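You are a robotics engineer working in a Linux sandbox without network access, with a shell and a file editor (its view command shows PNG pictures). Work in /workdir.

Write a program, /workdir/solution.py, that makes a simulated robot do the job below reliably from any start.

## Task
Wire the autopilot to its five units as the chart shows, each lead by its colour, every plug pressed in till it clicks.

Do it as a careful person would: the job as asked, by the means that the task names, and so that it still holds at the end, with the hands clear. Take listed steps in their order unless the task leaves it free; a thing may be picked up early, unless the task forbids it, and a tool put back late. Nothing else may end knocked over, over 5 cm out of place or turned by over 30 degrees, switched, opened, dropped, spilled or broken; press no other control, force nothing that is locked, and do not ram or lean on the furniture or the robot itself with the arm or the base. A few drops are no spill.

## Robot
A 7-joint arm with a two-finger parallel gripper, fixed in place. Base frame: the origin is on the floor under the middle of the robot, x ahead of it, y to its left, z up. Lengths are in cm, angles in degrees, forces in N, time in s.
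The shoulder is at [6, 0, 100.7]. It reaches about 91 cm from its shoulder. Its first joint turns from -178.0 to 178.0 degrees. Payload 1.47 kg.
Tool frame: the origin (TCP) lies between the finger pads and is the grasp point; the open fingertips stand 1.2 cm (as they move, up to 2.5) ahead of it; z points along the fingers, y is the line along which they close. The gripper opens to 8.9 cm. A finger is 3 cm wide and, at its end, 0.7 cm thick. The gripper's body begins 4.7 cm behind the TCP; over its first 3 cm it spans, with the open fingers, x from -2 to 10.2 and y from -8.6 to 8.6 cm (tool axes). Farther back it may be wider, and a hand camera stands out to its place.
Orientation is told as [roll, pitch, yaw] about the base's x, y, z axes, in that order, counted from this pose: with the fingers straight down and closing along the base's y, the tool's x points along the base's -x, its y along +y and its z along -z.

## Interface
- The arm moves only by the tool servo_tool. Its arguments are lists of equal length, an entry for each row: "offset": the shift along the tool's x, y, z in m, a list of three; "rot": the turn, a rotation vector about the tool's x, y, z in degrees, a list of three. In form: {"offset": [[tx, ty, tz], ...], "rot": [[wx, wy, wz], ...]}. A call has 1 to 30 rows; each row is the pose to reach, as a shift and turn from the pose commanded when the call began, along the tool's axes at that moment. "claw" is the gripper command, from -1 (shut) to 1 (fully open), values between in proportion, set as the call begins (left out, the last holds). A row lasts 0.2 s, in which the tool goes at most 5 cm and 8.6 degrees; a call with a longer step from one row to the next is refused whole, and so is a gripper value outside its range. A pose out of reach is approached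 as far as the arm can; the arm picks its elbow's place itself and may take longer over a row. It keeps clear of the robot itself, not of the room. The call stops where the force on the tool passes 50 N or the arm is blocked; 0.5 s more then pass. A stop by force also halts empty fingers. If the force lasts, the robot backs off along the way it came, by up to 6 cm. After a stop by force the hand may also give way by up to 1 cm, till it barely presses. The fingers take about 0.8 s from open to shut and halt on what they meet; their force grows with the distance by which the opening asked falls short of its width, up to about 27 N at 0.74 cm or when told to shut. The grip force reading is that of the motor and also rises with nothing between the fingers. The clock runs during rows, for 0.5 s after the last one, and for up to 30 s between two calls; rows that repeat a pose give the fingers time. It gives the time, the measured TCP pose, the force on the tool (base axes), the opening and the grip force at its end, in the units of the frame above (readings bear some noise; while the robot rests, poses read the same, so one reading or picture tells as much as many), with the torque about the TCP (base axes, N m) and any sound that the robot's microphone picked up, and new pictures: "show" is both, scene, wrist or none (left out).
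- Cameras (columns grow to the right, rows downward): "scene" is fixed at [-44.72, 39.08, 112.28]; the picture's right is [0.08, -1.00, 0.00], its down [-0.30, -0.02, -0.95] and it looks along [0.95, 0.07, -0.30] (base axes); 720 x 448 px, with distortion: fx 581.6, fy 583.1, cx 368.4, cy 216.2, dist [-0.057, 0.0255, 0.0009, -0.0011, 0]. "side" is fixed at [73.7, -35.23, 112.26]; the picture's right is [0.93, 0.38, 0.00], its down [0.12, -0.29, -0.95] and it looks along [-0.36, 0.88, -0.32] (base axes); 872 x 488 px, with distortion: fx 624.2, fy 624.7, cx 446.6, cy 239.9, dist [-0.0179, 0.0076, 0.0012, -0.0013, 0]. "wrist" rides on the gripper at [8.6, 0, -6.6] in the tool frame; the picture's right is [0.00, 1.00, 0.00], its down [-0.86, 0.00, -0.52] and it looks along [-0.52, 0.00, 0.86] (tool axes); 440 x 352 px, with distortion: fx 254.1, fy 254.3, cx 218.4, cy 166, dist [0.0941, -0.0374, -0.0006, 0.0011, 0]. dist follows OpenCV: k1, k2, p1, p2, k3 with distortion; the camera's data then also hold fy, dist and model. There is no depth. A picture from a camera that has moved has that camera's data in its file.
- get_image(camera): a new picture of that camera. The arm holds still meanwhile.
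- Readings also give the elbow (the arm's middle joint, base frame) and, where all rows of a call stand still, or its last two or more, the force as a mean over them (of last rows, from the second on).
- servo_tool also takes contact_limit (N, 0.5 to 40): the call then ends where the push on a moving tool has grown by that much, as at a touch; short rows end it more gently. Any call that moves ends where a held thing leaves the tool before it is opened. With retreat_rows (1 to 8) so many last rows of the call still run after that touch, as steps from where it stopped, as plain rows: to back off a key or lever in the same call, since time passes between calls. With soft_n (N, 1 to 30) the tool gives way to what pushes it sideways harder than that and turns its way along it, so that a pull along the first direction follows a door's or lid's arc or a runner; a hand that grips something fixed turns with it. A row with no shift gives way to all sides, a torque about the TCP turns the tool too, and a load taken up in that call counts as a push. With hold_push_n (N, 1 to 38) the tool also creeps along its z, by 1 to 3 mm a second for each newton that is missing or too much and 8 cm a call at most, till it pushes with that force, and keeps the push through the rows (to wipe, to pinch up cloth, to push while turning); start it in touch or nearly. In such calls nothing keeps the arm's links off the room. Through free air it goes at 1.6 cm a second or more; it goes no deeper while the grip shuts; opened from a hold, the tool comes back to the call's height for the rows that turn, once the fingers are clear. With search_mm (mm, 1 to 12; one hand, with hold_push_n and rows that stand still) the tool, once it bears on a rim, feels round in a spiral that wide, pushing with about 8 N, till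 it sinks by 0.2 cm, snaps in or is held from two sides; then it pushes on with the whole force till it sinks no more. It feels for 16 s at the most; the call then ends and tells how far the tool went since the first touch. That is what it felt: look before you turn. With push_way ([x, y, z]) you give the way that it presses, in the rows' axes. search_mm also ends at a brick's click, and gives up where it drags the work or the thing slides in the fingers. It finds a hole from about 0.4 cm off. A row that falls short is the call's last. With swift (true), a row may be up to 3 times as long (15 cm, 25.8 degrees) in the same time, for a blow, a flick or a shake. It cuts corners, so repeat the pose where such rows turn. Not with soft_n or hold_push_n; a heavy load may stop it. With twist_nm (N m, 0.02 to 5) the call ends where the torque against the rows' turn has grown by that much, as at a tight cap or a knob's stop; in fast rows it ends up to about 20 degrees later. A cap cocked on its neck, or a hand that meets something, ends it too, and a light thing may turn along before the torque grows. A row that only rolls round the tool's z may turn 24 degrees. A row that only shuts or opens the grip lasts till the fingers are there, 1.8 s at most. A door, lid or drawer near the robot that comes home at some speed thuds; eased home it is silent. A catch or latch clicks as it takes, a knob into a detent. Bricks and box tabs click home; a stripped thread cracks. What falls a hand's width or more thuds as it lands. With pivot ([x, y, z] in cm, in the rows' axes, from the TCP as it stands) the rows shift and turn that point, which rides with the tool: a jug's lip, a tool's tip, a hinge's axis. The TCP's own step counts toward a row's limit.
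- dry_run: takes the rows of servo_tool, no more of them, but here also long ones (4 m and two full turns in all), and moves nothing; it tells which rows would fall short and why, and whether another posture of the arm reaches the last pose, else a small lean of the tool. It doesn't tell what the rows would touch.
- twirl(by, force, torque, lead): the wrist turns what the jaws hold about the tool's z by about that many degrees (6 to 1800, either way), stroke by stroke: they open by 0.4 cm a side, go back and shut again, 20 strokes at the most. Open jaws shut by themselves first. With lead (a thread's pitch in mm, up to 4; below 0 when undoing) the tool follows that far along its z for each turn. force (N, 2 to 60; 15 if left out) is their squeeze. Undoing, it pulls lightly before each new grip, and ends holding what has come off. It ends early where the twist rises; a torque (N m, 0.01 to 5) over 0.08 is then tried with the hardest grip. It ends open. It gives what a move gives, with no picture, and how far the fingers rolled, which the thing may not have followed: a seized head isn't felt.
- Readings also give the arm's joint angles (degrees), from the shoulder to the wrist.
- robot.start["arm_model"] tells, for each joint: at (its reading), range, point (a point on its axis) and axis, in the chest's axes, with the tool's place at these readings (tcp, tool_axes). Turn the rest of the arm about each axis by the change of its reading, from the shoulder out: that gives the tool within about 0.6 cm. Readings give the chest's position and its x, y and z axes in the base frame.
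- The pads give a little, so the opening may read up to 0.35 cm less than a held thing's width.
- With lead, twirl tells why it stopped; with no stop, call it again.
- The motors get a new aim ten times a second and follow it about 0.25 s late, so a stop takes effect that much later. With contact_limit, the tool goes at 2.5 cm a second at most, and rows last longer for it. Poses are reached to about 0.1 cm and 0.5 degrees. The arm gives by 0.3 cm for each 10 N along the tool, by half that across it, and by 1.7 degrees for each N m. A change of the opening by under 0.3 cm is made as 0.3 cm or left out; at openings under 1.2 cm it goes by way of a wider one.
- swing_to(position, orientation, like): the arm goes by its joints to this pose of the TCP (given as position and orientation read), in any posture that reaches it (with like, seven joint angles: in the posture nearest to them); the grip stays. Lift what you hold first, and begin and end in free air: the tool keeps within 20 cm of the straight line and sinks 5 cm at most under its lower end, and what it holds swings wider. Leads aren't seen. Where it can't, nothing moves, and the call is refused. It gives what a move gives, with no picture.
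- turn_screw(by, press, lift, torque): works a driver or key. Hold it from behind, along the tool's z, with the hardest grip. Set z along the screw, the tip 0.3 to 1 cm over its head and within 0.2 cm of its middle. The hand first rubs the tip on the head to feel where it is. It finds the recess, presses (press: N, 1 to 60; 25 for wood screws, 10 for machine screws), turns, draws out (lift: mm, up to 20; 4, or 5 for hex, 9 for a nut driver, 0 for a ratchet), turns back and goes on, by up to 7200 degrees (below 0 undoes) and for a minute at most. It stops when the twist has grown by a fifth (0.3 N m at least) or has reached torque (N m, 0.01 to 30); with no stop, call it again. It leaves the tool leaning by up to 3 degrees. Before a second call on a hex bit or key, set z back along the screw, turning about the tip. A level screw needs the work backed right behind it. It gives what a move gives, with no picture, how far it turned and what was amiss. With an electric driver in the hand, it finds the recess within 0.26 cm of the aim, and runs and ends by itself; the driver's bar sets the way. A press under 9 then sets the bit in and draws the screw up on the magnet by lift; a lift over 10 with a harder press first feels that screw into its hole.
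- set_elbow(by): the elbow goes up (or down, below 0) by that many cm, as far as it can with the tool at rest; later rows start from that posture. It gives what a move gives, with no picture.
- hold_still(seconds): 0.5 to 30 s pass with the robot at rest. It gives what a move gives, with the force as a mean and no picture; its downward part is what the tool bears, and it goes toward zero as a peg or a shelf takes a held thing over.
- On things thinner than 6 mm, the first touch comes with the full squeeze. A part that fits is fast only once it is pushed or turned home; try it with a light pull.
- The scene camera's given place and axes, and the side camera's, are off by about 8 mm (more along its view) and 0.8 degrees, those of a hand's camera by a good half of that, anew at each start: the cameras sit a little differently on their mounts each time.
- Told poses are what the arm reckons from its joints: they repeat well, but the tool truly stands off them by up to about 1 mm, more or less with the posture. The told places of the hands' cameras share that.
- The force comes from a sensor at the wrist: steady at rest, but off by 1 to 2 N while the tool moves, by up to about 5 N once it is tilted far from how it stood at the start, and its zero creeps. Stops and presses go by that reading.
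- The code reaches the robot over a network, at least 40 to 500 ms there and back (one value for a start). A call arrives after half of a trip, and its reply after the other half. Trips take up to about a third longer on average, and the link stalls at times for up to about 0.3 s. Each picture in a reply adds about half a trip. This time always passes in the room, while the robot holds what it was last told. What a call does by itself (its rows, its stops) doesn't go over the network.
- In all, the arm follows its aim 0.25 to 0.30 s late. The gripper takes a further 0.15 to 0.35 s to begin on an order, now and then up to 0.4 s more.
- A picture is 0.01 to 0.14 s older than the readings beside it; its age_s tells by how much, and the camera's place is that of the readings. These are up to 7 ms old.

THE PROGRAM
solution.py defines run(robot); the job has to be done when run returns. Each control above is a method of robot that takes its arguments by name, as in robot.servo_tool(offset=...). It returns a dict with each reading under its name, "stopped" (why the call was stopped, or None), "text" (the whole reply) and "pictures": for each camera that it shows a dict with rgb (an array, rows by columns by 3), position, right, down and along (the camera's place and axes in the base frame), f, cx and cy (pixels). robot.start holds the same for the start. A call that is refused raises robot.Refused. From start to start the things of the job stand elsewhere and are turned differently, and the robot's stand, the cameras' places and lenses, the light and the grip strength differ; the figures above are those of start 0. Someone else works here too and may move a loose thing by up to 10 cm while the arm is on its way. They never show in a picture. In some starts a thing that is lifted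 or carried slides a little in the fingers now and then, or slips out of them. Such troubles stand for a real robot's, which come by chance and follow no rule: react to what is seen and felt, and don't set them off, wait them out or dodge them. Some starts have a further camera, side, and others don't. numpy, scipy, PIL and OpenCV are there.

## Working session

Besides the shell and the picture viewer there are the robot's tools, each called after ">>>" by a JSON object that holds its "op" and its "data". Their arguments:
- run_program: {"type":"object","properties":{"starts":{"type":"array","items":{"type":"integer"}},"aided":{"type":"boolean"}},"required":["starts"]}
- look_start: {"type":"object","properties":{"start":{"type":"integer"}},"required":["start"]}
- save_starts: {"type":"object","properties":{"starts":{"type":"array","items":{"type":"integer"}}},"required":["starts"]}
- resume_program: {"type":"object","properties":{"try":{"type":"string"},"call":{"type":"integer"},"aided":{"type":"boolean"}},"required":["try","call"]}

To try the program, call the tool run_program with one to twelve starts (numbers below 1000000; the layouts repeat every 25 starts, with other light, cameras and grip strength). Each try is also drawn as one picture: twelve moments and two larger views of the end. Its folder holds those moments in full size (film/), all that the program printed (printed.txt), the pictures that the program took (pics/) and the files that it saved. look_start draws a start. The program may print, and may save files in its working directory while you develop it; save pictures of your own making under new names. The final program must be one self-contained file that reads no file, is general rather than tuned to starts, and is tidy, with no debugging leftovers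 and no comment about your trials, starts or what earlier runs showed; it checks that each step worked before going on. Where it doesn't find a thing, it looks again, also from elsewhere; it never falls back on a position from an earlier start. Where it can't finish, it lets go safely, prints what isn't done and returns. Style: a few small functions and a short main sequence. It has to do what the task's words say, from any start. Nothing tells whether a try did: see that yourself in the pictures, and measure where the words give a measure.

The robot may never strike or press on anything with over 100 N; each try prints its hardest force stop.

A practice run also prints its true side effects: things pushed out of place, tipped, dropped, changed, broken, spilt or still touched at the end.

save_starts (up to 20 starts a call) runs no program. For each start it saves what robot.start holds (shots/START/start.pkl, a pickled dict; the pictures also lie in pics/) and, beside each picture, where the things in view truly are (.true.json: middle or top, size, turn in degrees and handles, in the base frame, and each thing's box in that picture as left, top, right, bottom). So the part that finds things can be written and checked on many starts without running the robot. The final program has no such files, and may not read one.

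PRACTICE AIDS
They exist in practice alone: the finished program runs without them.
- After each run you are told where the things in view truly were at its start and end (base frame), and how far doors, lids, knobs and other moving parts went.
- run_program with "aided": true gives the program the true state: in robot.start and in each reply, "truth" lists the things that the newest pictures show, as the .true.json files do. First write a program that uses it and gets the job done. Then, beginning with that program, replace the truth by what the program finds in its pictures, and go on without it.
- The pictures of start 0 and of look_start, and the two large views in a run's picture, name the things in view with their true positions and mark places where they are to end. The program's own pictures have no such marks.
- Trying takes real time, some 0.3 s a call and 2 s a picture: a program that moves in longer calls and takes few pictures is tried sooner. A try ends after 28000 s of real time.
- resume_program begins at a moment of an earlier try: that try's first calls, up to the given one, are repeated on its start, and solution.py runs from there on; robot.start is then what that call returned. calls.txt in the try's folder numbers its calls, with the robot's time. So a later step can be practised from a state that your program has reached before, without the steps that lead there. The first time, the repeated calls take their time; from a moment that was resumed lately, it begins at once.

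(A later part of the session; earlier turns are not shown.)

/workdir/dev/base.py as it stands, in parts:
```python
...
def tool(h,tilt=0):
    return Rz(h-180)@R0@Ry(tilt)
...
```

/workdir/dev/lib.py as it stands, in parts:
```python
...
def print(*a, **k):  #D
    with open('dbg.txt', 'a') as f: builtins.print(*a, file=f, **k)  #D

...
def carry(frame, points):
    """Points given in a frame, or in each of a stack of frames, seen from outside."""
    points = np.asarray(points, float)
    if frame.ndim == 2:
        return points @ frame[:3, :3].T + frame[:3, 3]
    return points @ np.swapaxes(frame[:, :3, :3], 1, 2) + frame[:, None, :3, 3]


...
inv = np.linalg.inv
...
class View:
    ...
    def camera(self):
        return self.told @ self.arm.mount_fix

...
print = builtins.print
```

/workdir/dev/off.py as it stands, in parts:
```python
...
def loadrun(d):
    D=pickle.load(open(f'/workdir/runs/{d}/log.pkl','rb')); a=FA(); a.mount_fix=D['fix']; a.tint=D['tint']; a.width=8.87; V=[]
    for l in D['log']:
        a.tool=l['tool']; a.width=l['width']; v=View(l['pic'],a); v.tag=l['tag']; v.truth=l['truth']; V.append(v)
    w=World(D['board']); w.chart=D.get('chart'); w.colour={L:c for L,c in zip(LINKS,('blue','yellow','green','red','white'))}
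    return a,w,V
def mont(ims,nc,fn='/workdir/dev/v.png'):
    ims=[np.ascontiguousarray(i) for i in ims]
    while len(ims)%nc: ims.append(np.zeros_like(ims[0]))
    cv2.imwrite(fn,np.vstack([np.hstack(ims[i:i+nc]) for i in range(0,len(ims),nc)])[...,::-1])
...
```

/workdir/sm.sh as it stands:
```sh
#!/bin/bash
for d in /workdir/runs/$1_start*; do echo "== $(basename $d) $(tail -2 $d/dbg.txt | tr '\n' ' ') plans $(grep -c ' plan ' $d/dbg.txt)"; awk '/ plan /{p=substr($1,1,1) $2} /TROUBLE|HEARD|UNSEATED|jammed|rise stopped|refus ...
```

>>> {"op": "run_program", "data": {"starts": [213,214,215,216,217,218,219,220,221,222,223,224], "aided": true}}

```text
start 213: the program ran to its end; ended at 6406 s after 2700 calls; force stops 1, the hardest at 69 N; side effects: none; picture: runs/031_start213/film.png
truly, at the start (base frame, cm): red lead middle [8.0, 38.8, 73.3]; red plug middle [14.2, 32.2, 73.6], turned -123.0 degrees; red plug middle [16.6, 35.9, 73.6], turned -123.0 degrees; blue lead middle [16.3, 45.4, 73.3]; blue plug middle [22.1, 38.5, 73.6], turned -126.0 degrees; blue plug middle [24.6, 42.1, 73.6], turned -126.0 degrees; yellow lead middle [21.1, 54.3, 73.3]; yellow plug middle [26.4, 46.8, 73.6], turned -130.0 degrees; yellow plug middle [29.3, 50.2, 73.6], turned -130.0 degrees; green lead middle [67.4, -1.3, 73.3]; green plug middle [58.8, 2.0, 73.6], turned 56.0 degrees; green plug middle [61.3, 5.6, 73.6], turned 56.0 degrees; white lead middle [57.8, -5.6, 73.3]; white plug middle [50.2, -0.3, 73.6], turned 42.0 degrees; white plug middle [53.5, 2.6, 73.6], turned 42.0 degrees; wiring chart middle [56.3, 37.2, 87.5], turned -51.0 degrees
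truly, at the end (base frame, cm): red lead middle [29.8, 26.9, 79.4]; red plug middle [25.5, 28.3, 76.8], turned 37.0 degrees; red plug middle [33.8, 21.5, 77.1], turned -102.0 degrees; blue lead middle [36.1, 29.2, 78.2]; blue plug middle [31.2, 34.0, 76.7], turned 134.0 degrees; blue plug middle [37.1, 24.7, 77.2], turned 134.0 degrees; yellow lead middle [41.2, 26.4, 80.8]; yellow plug middle [38.5, 19.9, 77.3], turned -39.0 degrees; yellow plug middle [44.5, 26.1, 76.9], turned -46.0 degrees; green lead middle [48.3, 17.8, 78.3]; green plug middle [43.1, 18.7, 76.8], turned -130.0 degrees; green plug middle [52.4, 12.8, 76.8], turned 177.0 degrees; white lead middle [42.4, 12.2, 78.8]; white plug middle [39.8, 15.5, 76.8], turned 20.0 degrees; white plug middle [46.7, 7.1, 76.4], turned 141.0 degrees; wiring chart middle [56.3, 37.2, 87.5], turned -51.0 degrees

start 214: the program ran to its end; ended at 2130 s after 972 calls; force stops 1, the hardest at 65 N; side effects: none; picture: runs/031_start214/film.png
truly, at the start (base frame, cm): red lead middle [11.1, 46.5, 73.3]; red plug middle [15.3, 38.5, 73.6], turned -138.0 degrees; red plug middle [18.6, 41.5, 73.6], turned -138.0 degrees; blue lead middle [16.4, 55.7, 73.3]; blue plug middle [20.3, 47.6, 73.6], turned -140.0 degrees; blue plug middle [23.7, 50.4, 73.6], turned -140.0 degrees; yellow lead middle [23.1, 64.5, 73.3]; yellow plug middle [26.8, 56.1, 73.6], turned -142.0 degrees; yellow plug middle [30.2, 58.9, 73.6], turned -142.0 degrees; green lead middle [67.4, 9.1, 73.3]; green plug middle [58.6, 11.9, 73.6], turned 59.0 degrees; green plug middle [60.9, 15.7, 73.6], turned 59.0 degrees; white lead middle [59.1, 0.7, 73.3]; white plug middle [50.7, 4.6, 73.6], turned 51.0 degrees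; white plug middle [53.5, 8.1, 73.6], turned 51.0 degrees
truly, at the end (base frame, cm): red lead middle [31.4, 31.7, 78.8]; red plug middle [33.9, 28.5, 77.0], turned -57.0 degrees; red plug middle [25.5, 35.4, 76.9], turned -67.0 degrees; blue lead middle [37.0, 38.0, 82.1]; blue plug middle [37.1, 31.8, 77.1], turned 134.0 degrees; blue plug middle [31.2, 41.1, 76.7], turned 135.0 degrees; yellow lead middle [42.2, 34.8, 83.1]; yellow plug middle [40.1, 28.7, 76.9], turned 136.0 degrees; yellow plug middle [44.5, 33.2, 76.9], turned 135.0 degrees; green lead middle [49.4, 25.5, 82.0]; green plug middle [43.1, 25.8, 76.8], turned -127.0 degrees; green plug middle [52.4, 19.9, 76.8], turned 164.0 degrees; white lead middle [44.3, 18.9, 79.9]; white plug middle [39.8, 22.5, 76.8], turned 158.0 degrees; white plug middle [46.7, 14.2, 76.4], turned 56.0 degrees; wiring chart middle [55.2, 41.4, 87.5], turned -46.0 degrees

start 215: the program ran to its end; ended at 3136 s after 1403 calls; force stops 0; side effects: none; picture: runs/031_start215/film.png
truly, at the start (base frame, cm): red lead middle [25.1, 52.1, 73.3]; red plug middle [26.2, 43.2, 73.6], turned -159.0 degrees; red plug middle [30.3, 44.7, 73.6], turned -159.0 degrees; blue lead middle [28.1, 58.4, 73.3]; blue plug middle [31.8, 50.2, 73.6], turned -141.0 degrees; blue plug middle [35.2, 53.0, 73.6], turned -141.0 degrees; yellow lead middle [40.8, 67.0, 73.3]; yellow plug middle [45.4, 59.1, 73.6], turned -135.0 degrees; yellow plug middle [48.6, 62.2, 73.6], turned -135.0 degrees; green lead middle [80.8, 9.0, 73.3]; green plug middle [73.6, 14.8, 73.6], turned 38.0 degrees; green plug middle [77.1, 17.5, 73.6], turned 38.0 degrees; white lead middle [66.9, -0.4, 73.3]; white plug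 middle [61.3, 6.9, 73.6], turned 24.0 degrees; white plug middle [65.4, 8.7, 73.6], turned 24.0 degrees
truly, at the end (base frame, cm): red lead middle [41.1, 36.8, 77.5]; red plug middle [44.5, 32.0, 77.1], turned 173.0 degrees; red plug middle [36.1, 38.9, 76.9], turned 172.0 degrees; blue lead middle [45.5, 37.7, 79.2]; blue plug middle [47.8, 35.3, 77.1], turned -45.0 degrees; blue plug middle [41.8, 44.6, 76.7], turned 134.0 degrees; yellow lead middle [57.1, 35.7, 81.3]; yellow plug middle [55.1, 36.7, 76.9], turned 133.0 degrees; yellow plug middle [50.7, 32.4, 76.9], turned 135.0 degrees; green lead middle [58.6, 25.1, 83.0]; green plug middle [53.7, 29.4, 76.8], turned -174.0 degrees; green plug middle [63.0, 23.4, 76.8], turned 140.0 degrees; white lead middle [55.7, 23.3, 82.9]; white plug middle [50.4, 26.1, 76.8], turned -157.0 degrees; white plug middle [57.3, 17.8, 76.4], turned -176.0 degrees; wiring chart middle [69.6, 39.3, 87.5], turned -46.0 degrees

start 216: the program ran to its end; ended at 2190 s after 990 calls; force stops 1, the hardest at 50 N; side effects: none; picture: runs/031_start216/film.png
truly, at the start (base frame, cm): red lead middle [20.6, 45.8, 73.3]; red plug middle [24.3, 37.6, 73.6], turned -142.0 degrees; red plug middle [27.8, 40.3, 73.6], turned -142.0 degrees; blue lead middle [26.1, 51.8, 73.3]; blue plug middle [30.9, 44.2, 73.6], turned -133.0 degrees; blue plug middle [33.9, 47.4, 73.6], turned -133.0 degrees; yellow lead middle [42.4, 55.1, 73.3]; yellow plug middle [48.1, 47.9, 73.6], turned -127.0 degrees; yellow plug middle [50.8, 51.4, 73.6], turned -127.0 degrees; green lead middle [79.7, 6.3, 73.3]; green plug middle [70.7, 8.2, 73.6], turned 65.0 degrees; green plug middle [72.6, 12.1, 73.6], turned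 65.0 degrees; white lead middle [70.1, -4.2, 73.3]; white plug middle [62.4, 0.8, 73.6], turned 44.0 degrees; white plug middle [65.6, 3.8, 73.6], turned 44.0 degrees
truly, at the end (base frame, cm): red lead middle [42.7, 30.9, 80.6]; red plug middle [44.5, 25.0, 77.0], turned 142.0 degrees; red plug middle [36.2, 31.9, 76.8], turned 88.0 degrees; blue lead middle [46.7, 31.5, 79.3]; blue plug middle [47.7, 28.2, 77.1], turned 135.0 degrees; blue plug middle [41.8, 37.5, 76.7], turned 134.0 degrees; yellow lead middle [56.2, 28.4, 83.7]; yellow plug middle [55.1, 29.6, 76.9], turned 133.0 degrees; yellow plug middle [50.7, 25.2, 76.9], turned 135.0 degrees; green lead middle [57.4, 18.4, 78.2]; green plug middle [63.0, 16.3, 76.8], turned 137.0 degrees; green plug middle [53.7, 22.3, 76.8], turned -112.0 degrees; white lead middle [56.7, 15.1, 80.5]; white plug middle [50.4, 19.0, 76.8], turned -174.0 degrees; white plug middle [57.3, 10.7, 76.4], turned -174.0 degrees; wiring chart middle [73.1, 38.5, 87.5], turned -44.0 degrees

start 217: the program ran to its end; ended at 2433 s after 1067 calls; force stops 0; side effects: none; picture: runs/031_start217/film.png
truly, at the start (base frame, cm): red lead middle [16.8, 48.1, 73.3]; red plug middle [22.1, 40.9, 73.6], turned -130.0 degrees; red plug middle [25.0, 44.2, 73.6], turned -130.0 degrees; blue lead middle [25.0, 52.7, 73.3]; blue plug middle [29.4, 44.9, 73.6], turned -136.0 degrees; blue plug middle [32.6, 47.9, 73.6], turned -136.0 degrees; yellow lead middle [27.8, 58.9, 73.3]; yellow plug middle [34.3, 52.4, 73.6], turned -123.0 degrees; yellow plug middle [36.4, 56.0, 73.6], turned -118.0 degrees; green lead middle [78.9, 12.2, 73.3]; green plug middle [69.7, 12.1, 73.6], turned 77.0 degrees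; green plug middle [70.7, 16.4, 73.6], turned 77.0 degrees; white lead middle [66.0, 1.9, 73.3]; white plug middle [57.9, 6.4, 73.6], turned 47.0 degrees; white plug middle [60.9, 9.6, 73.6], turned 47.0 degrees; wiring chart middle [66.8, 39.0, 87.5], turned -42.0 degrees
truly, at the end (base frame, cm): red lead middle [39.1, 34.3, 80.3]; red plug middle [40.9, 28.5, 77.0], turned 172.0 degrees; red plug middle [32.7, 35.4, 76.9], turned 81.0 degrees; blue lead middle [42.6, 36.6, 78.4]; blue plug middle [38.2, 41.1, 76.7], turned 134.0 degrees; blue plug middle [44.2, 31.8, 77.1], turned -46.0 degrees; yellow lead middle [53.1, 32.0, 83.2]; yellow plug middle [51.5, 33.2, 76.9], turned 134.0 degrees; yellow plug middle [47.2, 28.8, 76.9], turned 135.0 degrees; green lead middle [55.9, 25.6, 80.9]; green plug middle [50.1, 25.8, 76.8], turned -128.0 degrees; green plug middle [59.5, 19.9, 76.8], turned -160.0 degrees; white lead middle [52.6, 21.0, 81.0]; white plug middle [46.9, 22.6, 76.8], turned -174.0 degrees; white plug middle [53.8, 14.2, 76.4], turned 146.0 degrees; wiring chart middle [66.8, 39.0, 87.5], turned -42.0 degrees

start 218: the program ran to its end; ended at 3444 s after 1400 calls; force stops 0; side effects: none; picture: runs/031_start218/film.png
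truly, at the start (base frame, cm): red lead middle [14.8, 50.5, 73.3]; red plug middle [21.3, 44.3, 73.6], turned -120.0 degrees; red plug middle [23.5, 48.1, 73.6], turned -120.0 degrees; blue lead middle [24.3, 52.1, 73.3]; blue plug middle [29.6, 44.8, 73.6], turned -130.0 degrees; blue plug middle [32.4, 48.2, 73.6], turned -130.0 degrees; yellow lead middle [35.0, 64.6, 73.3]; yellow plug middle [35.4, 55.4, 73.6], turned -164.0 degrees; yellow plug middle [39.6, 56.6, 73.6], turned -164.0 degrees; green lead middle [73.8, 8.8, 73.3]; green plug middle [66.8, 14.7, 73.6], turned 36.0 degrees; green plug middle [70.4, 17.3, 73.6], turned 36.0 degrees; white lead middle [68.5, -3.9, 73.3]; white plug middle [62.8, 3.3, 73.6], turned 25.0 degrees; white plug middle [66.8, 5.1, 73.6], turned 25.0 degrees
truly, at the end (base frame, cm): red lead middle [39.4, 32.5, 79.8]; red plug middle [40.9, 28.5, 77.0], turned 171.0 degrees; red plug middle [32.6, 35.4, 76.8], turned 56.0 degrees; blue lead middle [42.6, 36.6, 78.7]; blue plug middle [44.2, 31.8, 77.1], turned 135.0 degrees; blue plug middle [38.3, 41.1, 76.7], turned -43.0 degrees; yellow lead middle [50.0, 41.7, 77.4]; yellow plug middle [48.7, 45.8, 73.7], turned -138.0 degrees; yellow plug middle [51.5, 33.2, 76.9], turned -45.0 degrees; green lead middle [56.3, 25.5, 81.0]; green plug middle [50.1, 25.8, 76.8], turned -99.0 degrees; green plug middle [59.5, 19.9, 76.8], turned 165.0 degrees; white lead middle [52.5, 20.9, 80.9]; white plug middle [46.9, 22.6, 76.8], turned -172.0 degrees; white plug middle [53.8, 14.2, 76.4], turned -173.0 degrees; wiring chart middle [65.0, 45.0, 87.5], turned -52.0 degrees

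start 219: the program ran to its end; ended at 5638 s after 3433 calls; force stops 4, the hardest at 56 N; side effects: none; picture: runs/031_start219/film.png
truly, at the start (base frame, cm): red lead middle [18.3, 54.1, 73.3]; red plug middle [23.7, 46.8, 73.6], turned -130.0 degrees; red plug middle [26.5, 50.2, 73.6], turned -130.0 degrees; blue lead middle [28.6, 55.9, 73.3]; blue plug middle [33.4, 48.3, 73.6], turned -133.0 degrees; blue plug middle [36.5, 51.5, 73.6], turned -133.0 degrees; yellow lead middle [38.3, 62.2, 73.3]; yellow plug middle [45.8, 56.8, 73.6], turned -112.0 degrees; yellow plug middle [47.4, 60.8, 73.6], turned -112.0 degrees; green lead middle [82.0, 14.1, 73.3]; green plug middle [72.8, 14.3, 73.6], turned 75.0 degrees; green plug middle [73.9, 18.5, 73.6], turned 75.0 degrees; white lead middle [76.1, 3.0, 73.3]; white plug middle [67.3, 5.6, 73.6], turned 60.0 degrees; white plug middle [69.5, 9.4, 73.6], turned 60.0 degrees
truly, at the end (base frame, cm): red lead middle [42.5, 38.4, 81.3]; red plug middle [44.5, 32.0, 77.0], turned 172.0 degrees; red plug middle [36.1, 39.0, 76.8], turned 36.0 degrees; blue lead middle [48.0, 40.1, 81.5]; blue plug middle [47.8, 35.3, 77.1], turned 135.0 degrees; blue plug middle [41.8, 44.6, 76.7], turned 134.0 degrees; yellow lead middle [54.5, 36.4, 84.7]; yellow plug middle [55.1, 36.7, 76.9], turned 136.0 degrees; yellow plug middle [50.7, 32.3, 76.9], turned 135.0 degrees; green lead middle [60.5, 29.8, 82.5]; green plug middle [63.0, 23.4, 76.8], turned 148.0 degrees; green plug middle [53.7, 29.4, 76.8], turned -171.0 degrees; white lead middle [53.6, 15.6, 77.1]; white plug middle [56.1, 6.3, 68.5], turned 45.0 degrees; white plug middle [50.6, 26.0, 77.5], turned 63.0 degrees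; wiring chart middle [73.7, 42.6, 87.5], turned -51.0 degrees

start 220: the program ran to its end; ended at 1585 s after 730 calls; force stops 0; side effects: none; picture: runs/031_start220/film.png
truly, at the start (base frame, cm): red lead middle [12.4, 59.3, 73.3]; red plug middle [16.5, 51.3, 73.6], turned -139.0 degrees; red plug middle [19.8, 54.2, 73.6], turned -139.0 degrees; blue lead middle [21.7, 63.4, 73.3]; blue plug middle [26.3, 55.6, 73.6], turned -135.0 degrees; blue plug middle [29.4, 58.7, 73.6], turned -135.0 degrees; yellow lead middle [24.2, 71.0, 73.3]; yellow plug middle [30.3, 64.1, 73.6], turned -124.0 degrees; yellow plug middle [32.8, 67.8, 73.6], turned -124.0 degrees; green lead middle [74.2, 22.5, 73.3]; green plug middle [65.2, 24.6, 73.6], turned 63.0 degrees; green plug middle [67.2, 28.5, 73.6], turned 63.0 degrees; white lead middle [62.9, 13.2, 73.3]; white plug middle [55.6, 18.8, 73.6], turned 39.0 degrees; white plug middle [59.1, 21.6, 73.6], turned 39.0 degrees; wiring chart middle [56.0, 59.0, 87.5], turned -45.0 degrees
truly, at the end (base frame, cm): red lead middle [34.3, 43.2, 78.2]; red plug middle [29.0, 46.1, 76.8], turned -67.0 degrees; red plug middle [37.4, 39.1, 77.0], turned -169.0 degrees; blue lead middle [40.5, 48.7, 82.6]; blue plug middle [40.7, 42.4, 77.1], turned 134.0 degrees; blue plug middle [34.7, 51.7, 76.6], turned 135.0 degrees; yellow lead middle [44.6, 45.5, 82.9]; yellow plug middle [43.6, 39.4, 76.9], turned 137.0 degrees; yellow plug middle [48.0, 43.8, 76.9], turned 135.0 degrees; green lead middle [51.4, 36.5, 80.7]; green plug middle [55.9, 30.5, 76.8], turned -157.0 degrees; green plug middle [46.6, 36.4, 76.8], turned -53.0 degrees; white lead middle [49.0, 30.9, 81.9]; white plug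 middle [50.3, 24.8, 76.4], turned 156.0 degrees; white plug middle [43.4, 33.2, 76.8], turned 83.0 degrees; wiring chart middle [56.0, 59.0, 87.5], turned -45.0 degrees

start 221: the program ran to its end; ended at 1780 s after 803 calls; force stops 0; side effects: none; picture: runs/031_start221/film.png
truly, at the start (base frame, cm): red lead middle [15.1, 41.5, 73.3]; red plug middle [20.8, 34.5, 73.6], turned -127.0 degrees; red plug middle [23.4, 38.0, 73.6], turned -127.0 degrees; blue lead middle [20.6, 50.1, 73.3]; blue plug middle [25.2, 42.4, 73.6], turned -135.0 degrees; blue plug middle [28.3, 45.5, 73.6], turned -135.0 degrees; yellow lead middle [37.7, 56.3, 73.3]; yellow plug middle [42.6, 48.5, 73.6], turned -133.0 degrees; yellow plug middle [45.7, 51.7, 73.6], turned -133.0 degrees; green lead middle [73.0, 0.8, 73.3]; green plug middle [64.8, 5.0, 73.6], turned 49.0 degrees; green plug middle [67.7, 8.4, 73.6], turned 49.0 degrees; white lead middle [67.7, -2.8, 73.3]; white plug middle [59.0, 0.0, 73.6], turned 58.0 degrees; white plug middle [61.3, 3.8, 73.6], turned 58.0 degrees
truly, at the end (base frame, cm): red lead middle [35.2, 31.0, 81.7]; red plug middle [37.4, 25.0, 77.0], turned -175.0 degrees; red plug middle [29.0, 31.9, 76.9], turned 43.0 degrees; blue lead middle [39.8, 33.1, 81.3]; blue plug middle [40.7, 28.2, 77.1], turned 135.0 degrees; blue plug middle [34.7, 37.5, 76.7], turned -46.0 degrees; yellow lead middle [45.0, 31.4, 80.0]; yellow plug middle [43.7, 25.2, 76.9], turned 135.0 degrees; yellow plug middle [48.0, 29.6, 76.9], turned 134.0 degrees; green lead middle [52.7, 22.2, 81.6]; green plug middle [46.6, 22.3, 76.8], turned -132.0 degrees; green plug middle [55.9, 16.3, 76.8], turned -158.0 degrees; white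 lead middle [49.0, 17.4, 81.0]; white plug middle [43.4, 19.0, 76.8], turned -172.0 degrees; white plug middle [50.3, 10.7, 76.4], turned 148.0 degrees; wiring chart middle [67.5, 29.5, 87.5], turned -46.0 degrees

start 222: the program ran to its end; ended at 3168 s after 1447 calls; force stops 0; side effects: none; picture: runs/031_start222/film.png
truly, at the start (base frame, cm): red lead middle [24.8, 45.2, 73.3]; red plug middle [29.7, 37.6, 73.6], turned -133.0 degrees; red plug middle [32.7, 40.8, 73.6], turned -133.0 degrees; blue lead middle [29.9, 52.8, 73.3]; blue plug middle [35.9, 46.1, 73.6], turned -124.0 degrees; blue plug middle [38.3, 49.7, 73.6], turned -124.0 degrees; yellow lead middle [37.1, 64.1, 73.3]; yellow plug middle [40.9, 55.8, 73.6], turned -141.0 degrees; yellow plug middle [44.3, 58.5, 73.6], turned -141.0 degrees; green lead middle [82.4, 5.9, 73.3]; green plug middle [74.1, 9.9, 73.6], turned 50.0 degrees; green plug middle [76.9, 13.3, 73.6], turned 50.0 degrees; white lead middle [76.4, -0.6, 73.3]; white plug middle [68.7, 4.5, 73.6], turned 43.0 degrees; white plug middle [72.0, 7.5, 73.6], turned 43.0 degrees
truly, at the end (base frame, cm): red lead middle [45.5, 35.1, 80.9]; red plug middle [48.0, 28.5, 77.0], turned 125.0 degrees; red plug middle [39.7, 35.4, 76.8], turned 37.0 degrees; blue lead middle [48.4, 36.4, 78.5]; blue plug middle [51.3, 31.8, 77.1], turned 134.0 degrees; blue plug middle [45.3, 41.0, 76.7], turned 135.0 degrees; yellow lead middle [58.3, 34.5, 79.6]; yellow plug middle [58.6, 33.1, 76.9], turned 135.0 degrees; yellow plug middle [54.2, 28.9, 76.9], turned 135.0 degrees; green lead middle [61.7, 20.7, 79.8]; green plug middle [57.2, 25.8, 76.8], turned 101.0 degrees; green plug middle [66.5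, 19.9, 76.9], turned 115.0 degrees; white lead middle [59.8, 19.2, 78.5]; white plug middle [54.0, 22.5, 76.8], turned -117.0 degrees; white plug middle [60.9, 14.2, 76.4], turned 128.0 degrees; wiring chart middle [62.2, 54.3, 87.5], turned -45.0 degrees

start 223: the program ran to its end; ended at 2860 s after 1328 calls; force stops 5, the hardest at 73 N; side effects: none; picture: runs/031_start223/film.png
truly, at the start (base frame, cm): red lead middle [15.2, 34.8, 73.3]; red plug middle [21.0, 27.9, 73.6], turned -126.0 degrees; red plug middle [23.6, 31.4, 73.6], turned -126.0 degrees; blue lead middle [17.6, 44.1, 73.3]; blue plug middle [23.3, 37.2, 73.6], turned -126.0 degrees; blue plug middle [25.9, 40.7, 73.6], turned -126.0 degrees; yellow lead middle [39.8, 51.3, 73.3]; yellow plug middle [39.2, 42.2, 73.6], turned -170.0 degrees; yellow plug middle [43.5, 42.9, 73.6], turned -170.0 degrees; green lead middle [71.1, -1.2, 73.3]; green plug middle [61.9, -0.1, 73.6], turned 70.0 degrees; green plug middle [63.5, 4.0, 73.6], turned 70.0 degrees; white lead middle [64.4, -12.7, 73.3]; white plug middle [56.6, -7.9, 73.6], turned 45.0 degrees; white plug middle [59.7, -4.8, 73.6], turned 45.0 degrees; wiring chart middle [64.8, 26.3, 87.5], turned -39.0 degrees
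truly, at the end (base frame, cm): red lead middle [33.4, 22.6, 78.4]; red plug middle [37.4, 17.8, 77.0], turned 173.0 degrees; red plug middle [29.0, 24.8, 76.9], turned -157.0 degrees; blue lead middle [39.9, 26.2, 79.5]; blue plug middle [40.5, 21.1, 77.2], turned -45.0 degrees; blue plug middle [34.7, 30.5, 76.7], turned -46.0 degrees; yellow lead middle [43.6, 21.4, 79.4]; yellow plug middle [48.0, 22.6, 76.9], turned -44.0 degrees; yellow plug middle [43.6, 18.2, 76.9], turned 135.0 degrees; green lead middle [53.5, 14.6, 81.4]; green plug middle [46.6, 15.2, 76.8], turned -144.0 degrees; green plug middle [55.9, 9.3, 77.0], turned 169.0 degrees; white lead middle [48.9, 10.3, 81.1]; white plug middle [43.3, 12.0, 76.8], turned -172.0 degrees; white plug middle [50.3, 3.6, 76.4], turned 170.0 degrees; wiring chart middle [64.8, 26.3, 87.5], turned -39.0 degrees

start 224: the program ran to its end; ended at 3610 s after 1484 calls; force stops 0; side effects: none; picture: runs/031_start224/film.png
truly, at the start (base frame, cm): red lead middle [10.6, 44.5, 73.3]; red plug middle [13.4, 35.9, 73.6], turned -148.0 degrees; red plug middle [17.1, 38.2, 73.6], turned -148.0 degrees; blue lead middle [13.7, 50.0, 73.3]; blue plug middle [18.1, 42.2, 73.6], turned -136.0 degrees; blue plug middle [21.3, 45.2, 73.6], turned -136.0 degrees; yellow lead middle [21.2, 60.4, 73.3]; yellow plug middle [23.9, 51.6, 73.6], turned -149.0 degrees; yellow plug middle [27.6, 53.8, 73.6], turned -149.0 degrees; green lead middle [64.5, -0.2, 73.4]; green plug middle [58.2, 6.9, 73.6], turned 30.0 degrees; green plug middle [62.1, 8.3, 73.6], turned 32.0 degrees; white lead middle [61.1, -3.2, 73.3]; white plug middle [52.7, -1.5, 73.6], turned 64.0 degrees; white plug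 middle [53.6, 3.1, 73.6], turned 57.0 degrees; wiring chart middle [53.5, 39.1, 87.5], turned -35.0 degrees
truly, at the end (base frame, cm): red lead middle [26.2, 25.8, 78.6]; red plug middle [30.3, 25.0, 77.1], turned 51.0 degrees; red plug middle [22.0, 31.9, 76.8], turned 65.0 degrees; blue lead middle [30.4, 33.2, 79.5]; blue plug middle [27.7, 37.5, 76.7], turned 136.0 degrees; blue plug middle [33.6, 28.2, 77.1], turned 135.0 degrees; yellow lead middle [38.9, 26.8, 79.4]; yellow plug middle [40.9, 29.6, 76.9], turned 135.0 degrees; yellow plug middle [36.5, 25.3, 76.9], turned 136.0 degrees; green lead middle [45.1, 22.8, 82.1]; green plug middle [39.5, 22.3, 76.8], turned -156.0 degrees; green plug middle [48.9, 16.3, 76.8], turned 159.0 degrees; white lead middle [41.6, 17.4, 80.1]; white plug middle [36.3, 19.0, 76.8], turned -128.0 degrees; white plug middle [43.2, 10.7, 76.4], turned 145.0 degrees; wiring chart middle [53.5, 39.1, 87.5], turned -35.0 degrees
```

```bash
cd /workdir; ./sm.sh 031
```

```text
== 031_start213 Not wired: RADIO t 6405.2  plans 41
w0:HEARD pop x1;w1:is in the way x1;w1:plug did not click x1;w1:plug is out of x2;w1:rise x3;y0:jammed x1;y0:loose plug was found x11;y0:plug did not click x1;y0:refused x3;y1:grip missed the plug x1;y1:plug is not where x6;
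== 031_start214 All five leads are wired. t 2129.9  plans 21
b1:refused x3;r0:plug did not click x1;r1:plug did not click x2;w0:HEARD pop x1;w1:grip missed the plug x1;w1:plug did not click x1;w1:plug is not where x1;w1:plug is out of x2;w1:rise x3;y0:plug did not click x1;
== 031_start215 All five leads are wired. t 3135.6  plans 31
b0:jammed x7;b0:plug did not click x4;b0:refused x5;b1:HEARD pop x2;b1:UNSEATED b0 x1;b1:UNSEATED b1 x1;b1:is in the way x7;b1:plug did not click x1;b1:plug is not where x1;b1:refused x1;b1:rise x2;
== 031_start216 All five leads are wired. t 2190.1  plans 21
b0:must be a list x1;b0:refused x1;b1:plug is not where x1;g0:grip missed the plug x1;g0:is in the way x3;g0:plug did not click x1;g1:HEARD pop x1;g1:UNSEATED g1 x1;
== 031_start217 All five leads are wired. t 2432.5  plans 22
b0:jammed x1;b0:must be a list x1;b0:refused x2;b1:HEARD pop x1;b1:UNSEATED b0 x1;b1:grip missed the plug x1;b1:plug did not click x1;b1:plug slipped out t x1;g0:must be a list x2;g0:refused x2;w0:HEARD thud x1;w0:arm was stopped: the x1;
== 031_start218 Not wired: RADIO t 3443.2  plans 37
b0:jammed x2;b0:must be a list x1;b0:plug did not click x1;b0:refused x1;b1:HEARD pop x1;b1:rise x3;r1:UNSEATED y1 x1;y0:HEARD pop x4;y1:HEARD pop x1;y1:HEARD thud x1;y1:UNSEATED y0 x1;y1:is in the way x1;y1:plug did not click x1;y1:plug is out of x8;
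== 031_start219 Not wired: BUZZER t 5637.6  plans 27
g0:arm was stopped: the x1;r0:plug did not click x1;w0:HEARD pop x1;w0:HEARD thud x2;w0:arm was stopped: the x3;w0:is in the way x1;w0:loose plug was found x17;w0:plug is out of x3;w1:HEARD pop x1;w1:UNSEATED w0 x1;w1:loose plug was found x3;w1:plug did not click x2;w1:plug is not where x1;w1:plug is out of x2;w1:rise x4;
== 031_start220 All five leads are wired. t 1584.6  plans 14
r0:plug did not click x1;w1:HEARD pop x1;w1:UNSEATED w0 x1;w1:plug did not click x1;
== 031_start221 All five leads are wired. t 1780.0  plans 16
b0:jammed x1;b0:must be a list x1;b0:plug did not click x1;b0:refused x1;b1:HEARD pop x1;b1:UNSEATED b0 x1;b1:plug did not click x1;
== 031_start222 All five leads are wired. t 3167.4  plans 33
b0:is in the way x2;b0:must be a list x1;b0:refused x1;b1:HEARD pop x1;b1:UNSEATED b0 x1;b1:jammed x2;b1:plug did not click x2;g0:is in the way x1;g1:HEARD pop x1;g1:grip missed the plug x1;g1:plug did not click x3;w1:UNSEATED g1 x1;
== 031_start223 All five leads are wired. t 2859.4  plans 27
b0:arm was stopped: the x3;b0:plug did not click x1;b0:travel x4;b1:HEARD pop x1;b1:UNSEATED b0 x1;b1:arm was stopped: the x1;b1:plug did not click x1;b1:plug is not where x1;b1:refused x2;g1:arm was stopped: the x1;g1:plug did not click x1;r0:HEARD pop x1;r1:grip missed the plug x1;r1:plug did not click x2;r1:plug is out of x2;y0:plug did not click x1;y1:is in the way x1;
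== 031_start224 All five leads are wired. t 3609.7  plans 37
b0:HEARD pop x1;b0:must be a list x3;b0:plug is out of x2;b0:refused x3;b1:HEARD pop x2;b1:HEARD pop, x1;b1:HEARD thud x1;b1:UNSEATED b0 x2;b1:UNSEATED b1 x1;b1:grip missed the plug x1;b1:is in the way x5;b1:plug did not click x1;b1:plug is not where x1;b1:refused x5;
```

```bash
cd /workdir && grep -h -B1 -A1 'refused' runs/031_start216/dbg.txt runs/031_start217/dbg.txt runs/031_start221/dbg.txt | cut -c1-170 | head -24; grep -h -i 'refus' runs/031_*/calls.txt | cut -c1-260 | sed 's/^[0-9 .]*//' | awk '{$1="";print}' | cut -c1-200 | sort | uniq -c | sort -rn | head; head -3 runs/031_start216/calls.txt | cut -c1-300
```

```text
   then c11 g4 a60B b1 w1.7 at[-27   6] y2 dip-0 roll0 rest[-31  14] y-109
   refused [ 72.  51.  15.  73. -55. 103. 140.] [ 49.  31.  36.  88. -53.  86. -88.]
  TROUBLE offset must be a list of 1 to 30 entries t 358.9
--
   then c10 g3 a55B b1 w1.7 at[-23   5] y-2 dip0 roll0 rest[-31  14] y-98
   refused [ 67.  53.  23.  69. -55. 106. 142.] [  48.   26.   38.   87.  -48.   79. -170.]
  TROUBLE offset must be a list of 1 to 30 entries t 369.1
--
   then c11 g4 a60B b1 w1.7 at[-25   7] y24 dip0 roll0 rest[-31  14] y76
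   refused [ 71.  41.  19.  93. -67.  88. 138.] [ 42.  31.  50.  96. -68.  82. -80.]
   hover 1.73 true[0.07 0.06 0.1 ] tilt 0 vs 0
--
   then c11 g4 a55B b-1 w1.2 at[25 10] y139 dip-0 roll-0 rest[31  5] y118
   refused [   2.   54.  -11.   67.   63.   84. -123.] [ 11.  28. -22.  84.  54.  72. 170.]
  TROUBLE offset must be a list of 1 to 30 entries t 1592.7
--
   then c10 g3 a60B b-1 w1.2 at[27  8] y134 dip-0 roll-0 rest[31  5] y113
   refused [ -15.   50.   11.   76.   54.   74. -123.] [  1.  26.  -9.  87.  48.  68. 170.]
  TROUBLE offset must be a list of 1 to 30 entries t 1669.9
--
   then c10 g2 a60B b1 w1.7 at[-24   6] y-0 dip-0 roll0 rest[-31  14] y118
   refused [ 71.  49.  22.  78. -53. 107. 148.] [  46.   22.   43.   93.  -47.   83. -160.]
  TROUBLE offset must be a list of 1 to 30 entries t 324.5
1 2.8 s swing_to
2 3.9 s hold_still
3 4.1 s get_image
```

```bash
cd /workdir && for s in 213 214 216 219 223; do echo == $s; grep -n -i -e 'force' -e 'blocked' runs/031_start$s/calls.txt | cut -c1-200 | head -8; done; grep -h 'arm was stopped' runs/031_*/dbg.txt | cut -c1-160
```

```text
== 213
== 214
== 216
== 219
== 223
  TROUBLE the arm was stopped: the held thing left the tool; the commanded pose is now the measured one t 2187.4
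  TROUBLE the arm was stopped: the held thing left the tool; the commanded pose is now the measured one t 635.8
  TROUBLE the arm was stopped: the force on the tool passed its limit at 50 N (the readings are from after the t 2451.6
  TROUBLE the arm was stopped: the held thing left the tool; the commanded pose is now the measured one t 2543.2
  TROUBLE the arm was stopped: the held thing left the tool; the commanded pose is now the measured one t 2602.2
  TROUBLE the arm was stopped: the force on the tool passed its limit at 50 N (the readings are from after the t 673.2
  TROUBLE the arm was stopped: the force on the tool passed its limit at 57 N (the readings are from after the t 687.3
  TROUBLE the arm was stopped: the force on the tool passed its limit at 73 N (the readings are from after the t 933.0
  TROUBLE the arm was stopped: the force on the tool passed its limit at 70 N (the readings are from after the t 1072.5
  TROUBLE the arm was stopped: the held thing left the tool; the commanded pose is now the measured one t 1660.4
```

```bash
cd /workdir && sed -n '/^blue 0/,$p' runs/031_start223/dbg.txt | grep -v -e '^   ready' -e seats | cut -c1-175 | head -52
```

```text
blue 0 plan c31 g16 a60B b-1 w1.7 at[-27   1] y9 dip-0 roll0 rest[-24  21] y15 move none t 547.1 n 47
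   grip 1.72 [ 0.03 -0.07 -0.01] true[-0.   -0.    0.19] tilt 90 vs 90
   then c31 g16 a60B b-1 w1.7 at[-27   1] y9 dip-0 roll0 rest[-24  21] y-113
   hover 1.72 true[ 0.05 -0.01  0.21] tilt 5 vs 0
   press 10 4 None [0.04 0.15 0.44] 1.1 [2.1, 0.8, 5.2] [-0.07, 0.06, -0.43] 
   press 20 None snap [ 0.02  0.01 -0.07] 1.8 [3.2, 1.0, 18.0] None 
  TROUBLE the arm was stopped: the force on the tool passed its limit at 50 N (the readings are from after the t 673.2
  TROUBLE the arm was stopped: the force on the tool passed its limit at 57 N (the readings are from after the t 687.3
blue 1 plan c36 g9 a19A b-0 w1.7 at[-25  22] y138 dip0 roll-0 move none t 709.2 n 58
   grip 1.68 [-0.04 -0.03 -0.07] true[-0.    0.04  0.09] tilt 91 vs 90
   then c35 g9 a19A b-0 w1.7 at[-25  22] y137 dip-0 roll-0
   refused [-12.  39.  46. 164.  -7. -78. -30.] [-39.  45.  44. 174. -29. -76. -42.]
   HEARD pop 761.5
   hover 1.72 true[-0.04 -0.04  0.17] tilt 2 vs 0
   press 10 4 None [ 0.01 -0.02  0.6 ] 3.1 [3.0, 0.4, 2.4] [0.06, -0.1, -0.55]  it sank and 
   press 20 None None [-0.01 -0.04  0.56] 4.0 [2.7, -1.5, 14.3] None 
   press 26 None None [-0.01 -0.04  0.56] 3.7 [3.0, -1.6, 11.7] None 
  TROUBLE the plug did not click t 787.5
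   put c22 g9 a19A b-0 w1.7 at[-25  22] y137 dip-0 roll-0 rest[-21  23] y110
blue 1 plan c45 g19 a19A b-1 w1.7 at[-22  22] y128 dip0 roll0 move c14 g11 a-20B b-1 w1.7 at[-22  22] y128 dip0 roll0 rest[-31  14] y150 t 865.4 n 69
  TROUBLE the plug is not where it was seen t 897.1
  TROUBLE the arm was stopped: the force on the tool passed its limit at 73 N (the readings are from after the t 933.0
  UNSEATED b0 4/0.6/0.18
blue 0 plan none move c8 g6 a0B b0 w1.7 at[-22  22] y129 dip0 roll-0 rest[-25  20] y129 t 979.1 n 80
   grip 1.72 [ 0.02  0.04 -0.05] true[-0.    0.05  0.07] tilt 90 vs 90
   put c8 g6 a0B b0 w1.7 at[-22  22] y129 dip0 roll-0 rest[-25  20] y129
  TROUBLE the arm was stopped: the force on the tool passed its limit at 70 N (the readings are from after the t 1072.5
blue 0 plan c57 g10 a23A b1 w1.7 at[-25  20] y150 dip-0 roll0 rest[-24  21] y14 move none t 1099.9 n 89
   grip 1.72 [-0.01 -0.02  0.02] true[0.2  0.04 0.03] tilt 95 vs 90
   then c57 g10 a23A b1 w1.7 at[-25  20] y151 dip-0 roll0 rest[-24  21] y82
   hover 1.72 true[ 0.09 -0.03 -0.03] tilt 5 vs 0
   press 10 4 None [0.11 0.03 0.39] 2.7 [3.9, 0.6, 1.7] [0.02, -0.21, -0.32]  the arm was 
   press 20 None None [0.11 0.04 0.39] 2.7 [3.6, 0.5, 1.2] None 
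   press 26 None None [0.11 0.04 0.39] 2.7 [3.8, 0.4, 1.3] None 
  TROUBLE the plug did not click t 1176.8
   put none
   travel refused [114.  91. -50. 162.  17. -95.  78.] [111.  73. -53. 154.  39. -90.  49.]
   travel refused [114.  91. -50. 162.  17. -95.  78.] [116.  67. -56. 156.  51. -91.  32.]
   travel refused [114.  91. -50. 162.  17. -95.  78.] [113.  69. -37. 159.  70. -91.  61.]
   travel refused [114.  91. -50. 162.  17. -95.  78.] [137.  68. -56. 145.  26. -81.  47.]
blue 0 plan none move c10 g7 a-40B b-1 w1.2 at[-20  19] y153 dip-0 roll0 rest[-29  10] y-177 t 1226.9 n 96
   grip 1.2 [-0.03  0.03 -0.03] true[ 0.35 -0.02  0.49] tilt 100 vs 90
   put c10 g7 a-40B b-1 w1.2 at[-20  19] y150 dip-0 roll0 rest[-30  12] y-180
blue 0 plan c11 g0 a60B b1 w1.7 at[-15   5] y-101 dip84 roll1 rest[-31  14] y69 move none t 1299.0 n 102
   grip 1.72 [-0.04  0.07 -0.07] true[ 0.04 -0.08  0.19] tilt 3 vs 6
   then c8 g0 a60B b1 w1.7 at[-15   5] y-101 dip84 roll1 rest[-31  14] y40
   hover 1.72 true[-0.02 -0.05  0.26] tilt 3 vs 0
   press 10 4 None [-0.2  -0.12  0.61] 0.5 [-1.7, -7.9, 12.4] [-0.17, -0.05, -0.33] 
   press 20 None snap [0.04 0.08 0.02] 1.1 [4.2, -1.1, 17.3] None 
blue 1 plan c22 g7 a45B b1 w1.7 at[-30  15] y144 dip-0 roll-0 move none t 1417.0 n 108
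   grip 1.68 [-0.   -0.04 -0.03] true[-0.    0.11  0.04] tilt 91 vs 90
   then c21 g7 a45B b1 w1.7 at[-30  15] y144 dip-0 roll-0
```

View /workdir/runs/031_start223/film.png

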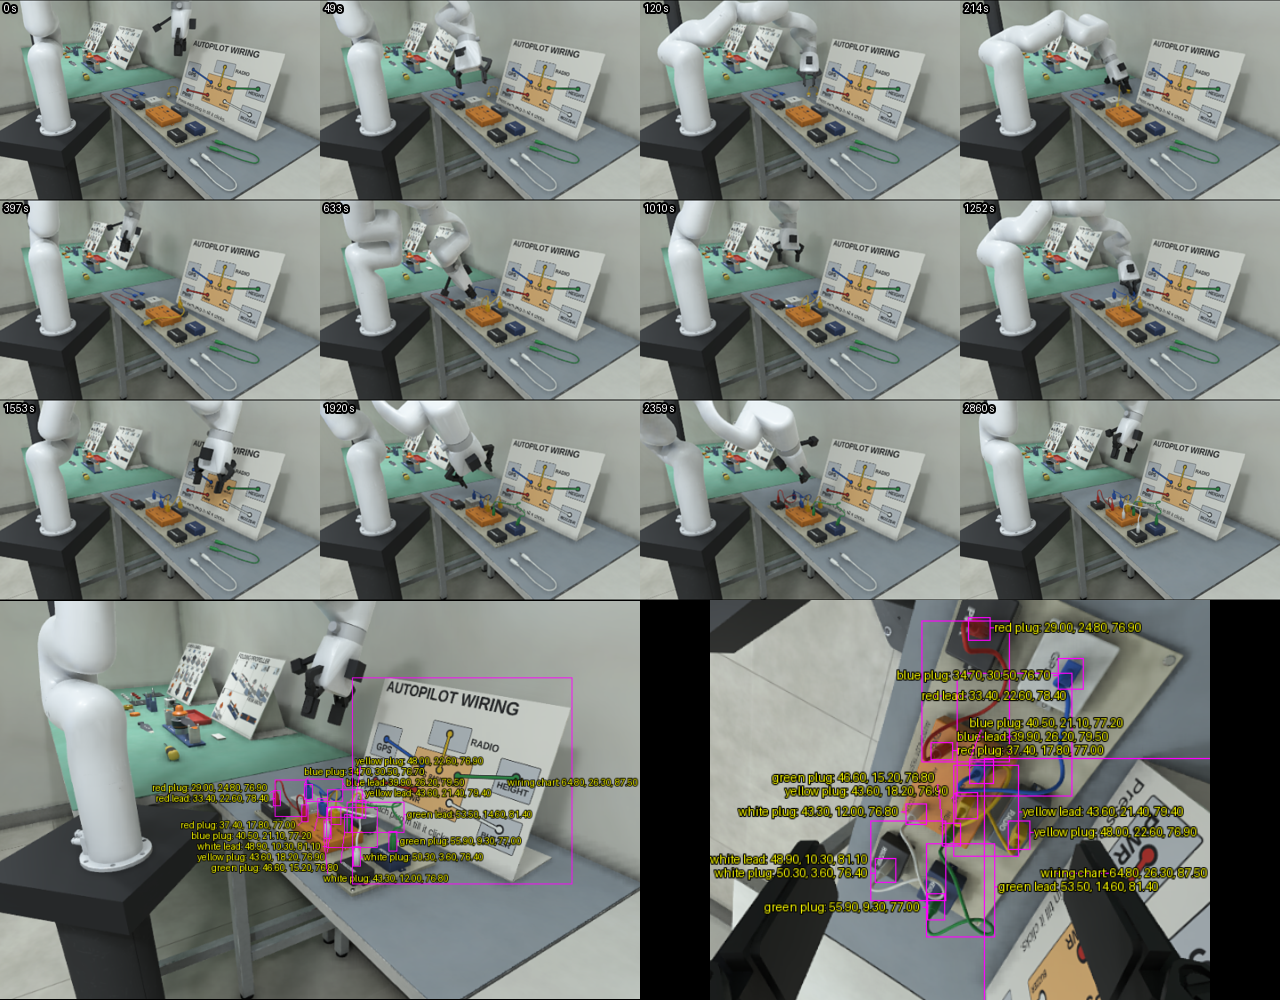

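```bash
cd /workdir && ls runs/031_start223; awk '$2>655 && $2<712' runs/031_start223/calls.txt | tr '\n' ';'; ls shots | head -30 | tr '\n' ' '; cd dev; cat > t22.py <<'E'
from off import *
a,w,V=loadrun('031_start223')
for n in range(50,58):
    v=V[n]; print(n,v.tag,carry(inv(w.board),v.tool[:3,3]).round(), carry(inv(w.board),v.camera[:3,3]).round(), (inv(w.board)@v.tool)[:3,2].round(1))
print(inv(w.board)@w.chart)
mont([V[n].rgb for n in range(50,58)],4)
E
python3 t22.py
```

```text
calls.txt
dbg.txt
film
film.png
log.pkl
pics
printed.txt
solution.py
288 656.4 s servo_tool;289 658.3 s swing_to;290 660.0 s swing_to;291 661.1 s hold_still;292 661.3 s get_image;293 664.0 s swing_to;294 665.2 s hold_still;295 665.3 s get_image;296 668.3 s swing_to;297 669.6 s swing_to;298 671.9 s swing_to;299 673.2 s swing_to;300 675.4 s swing_to;301 677.5 s swing_to;302 678.7 s hold_still;303 678.9 s get_image;304 681.6 s swing_to;305 682.7 s hold_still;306 682.9 s get_image;307 685.6 s swing_to;308 687.3 s swing_to;309 689.7 s swing_to;310 692.2 s swing_to;311 693.4 s hold_still;312 693.6 s get_image;313 696.3 s swing_to;314 698.8 s swing_to;315 701.3 s swing_to;316 702.5 s hold_still;317 702.6 s get_image;318 704.9 s swing_to;319 706.0 s hold_still;320 706.2 s get_image;321 708.0 s swing_to;322 709.2 s hold_still;323 709.4 s get_image;0 1 10 11 12 13 14 15 16 17 18 19 2 20 21 22 23 24 3 4 5 6 7 8 9 50 locate [-21.   9.  22.] [-25.   5.  31.] [-0.5  0.5 -0.7]
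51 locate [-14.  17.  22.] [-8. 20. 30.] [-0.3  0.5 -0.8]
52 locate [-26.  11.  23.] [-21.   5.  31.] [ 0.4  0.3 -0.9]
53 locate [-22.  20.  25.] [-16.  23.  34.] [ 0.2  0.2 -1. ]
54 locate [-29.  14.  24.] [-31.   6.  31.] [ 0.2 -0.1 -1. ]
55 locate [-17.  17.  24.] [-9. 15. 31.] [ 0.1  0.2 -1. ]
56 locate [-24.  24.  25.] [-21.  29.  34.] [ 0.1  0.2 -1. ]
57 locate [-34.  22.  23.] [-39.  27.  31.] [ 0.2  0.3 -0.9]
[[ 1.   -0.09 -0.03  9.8 ]
 [ 0.09  0.95  0.31 15.91]
 [ 0.   -0.31  0.95  0.  ]
 [ 0.    0.    0.    1.  ]]
```

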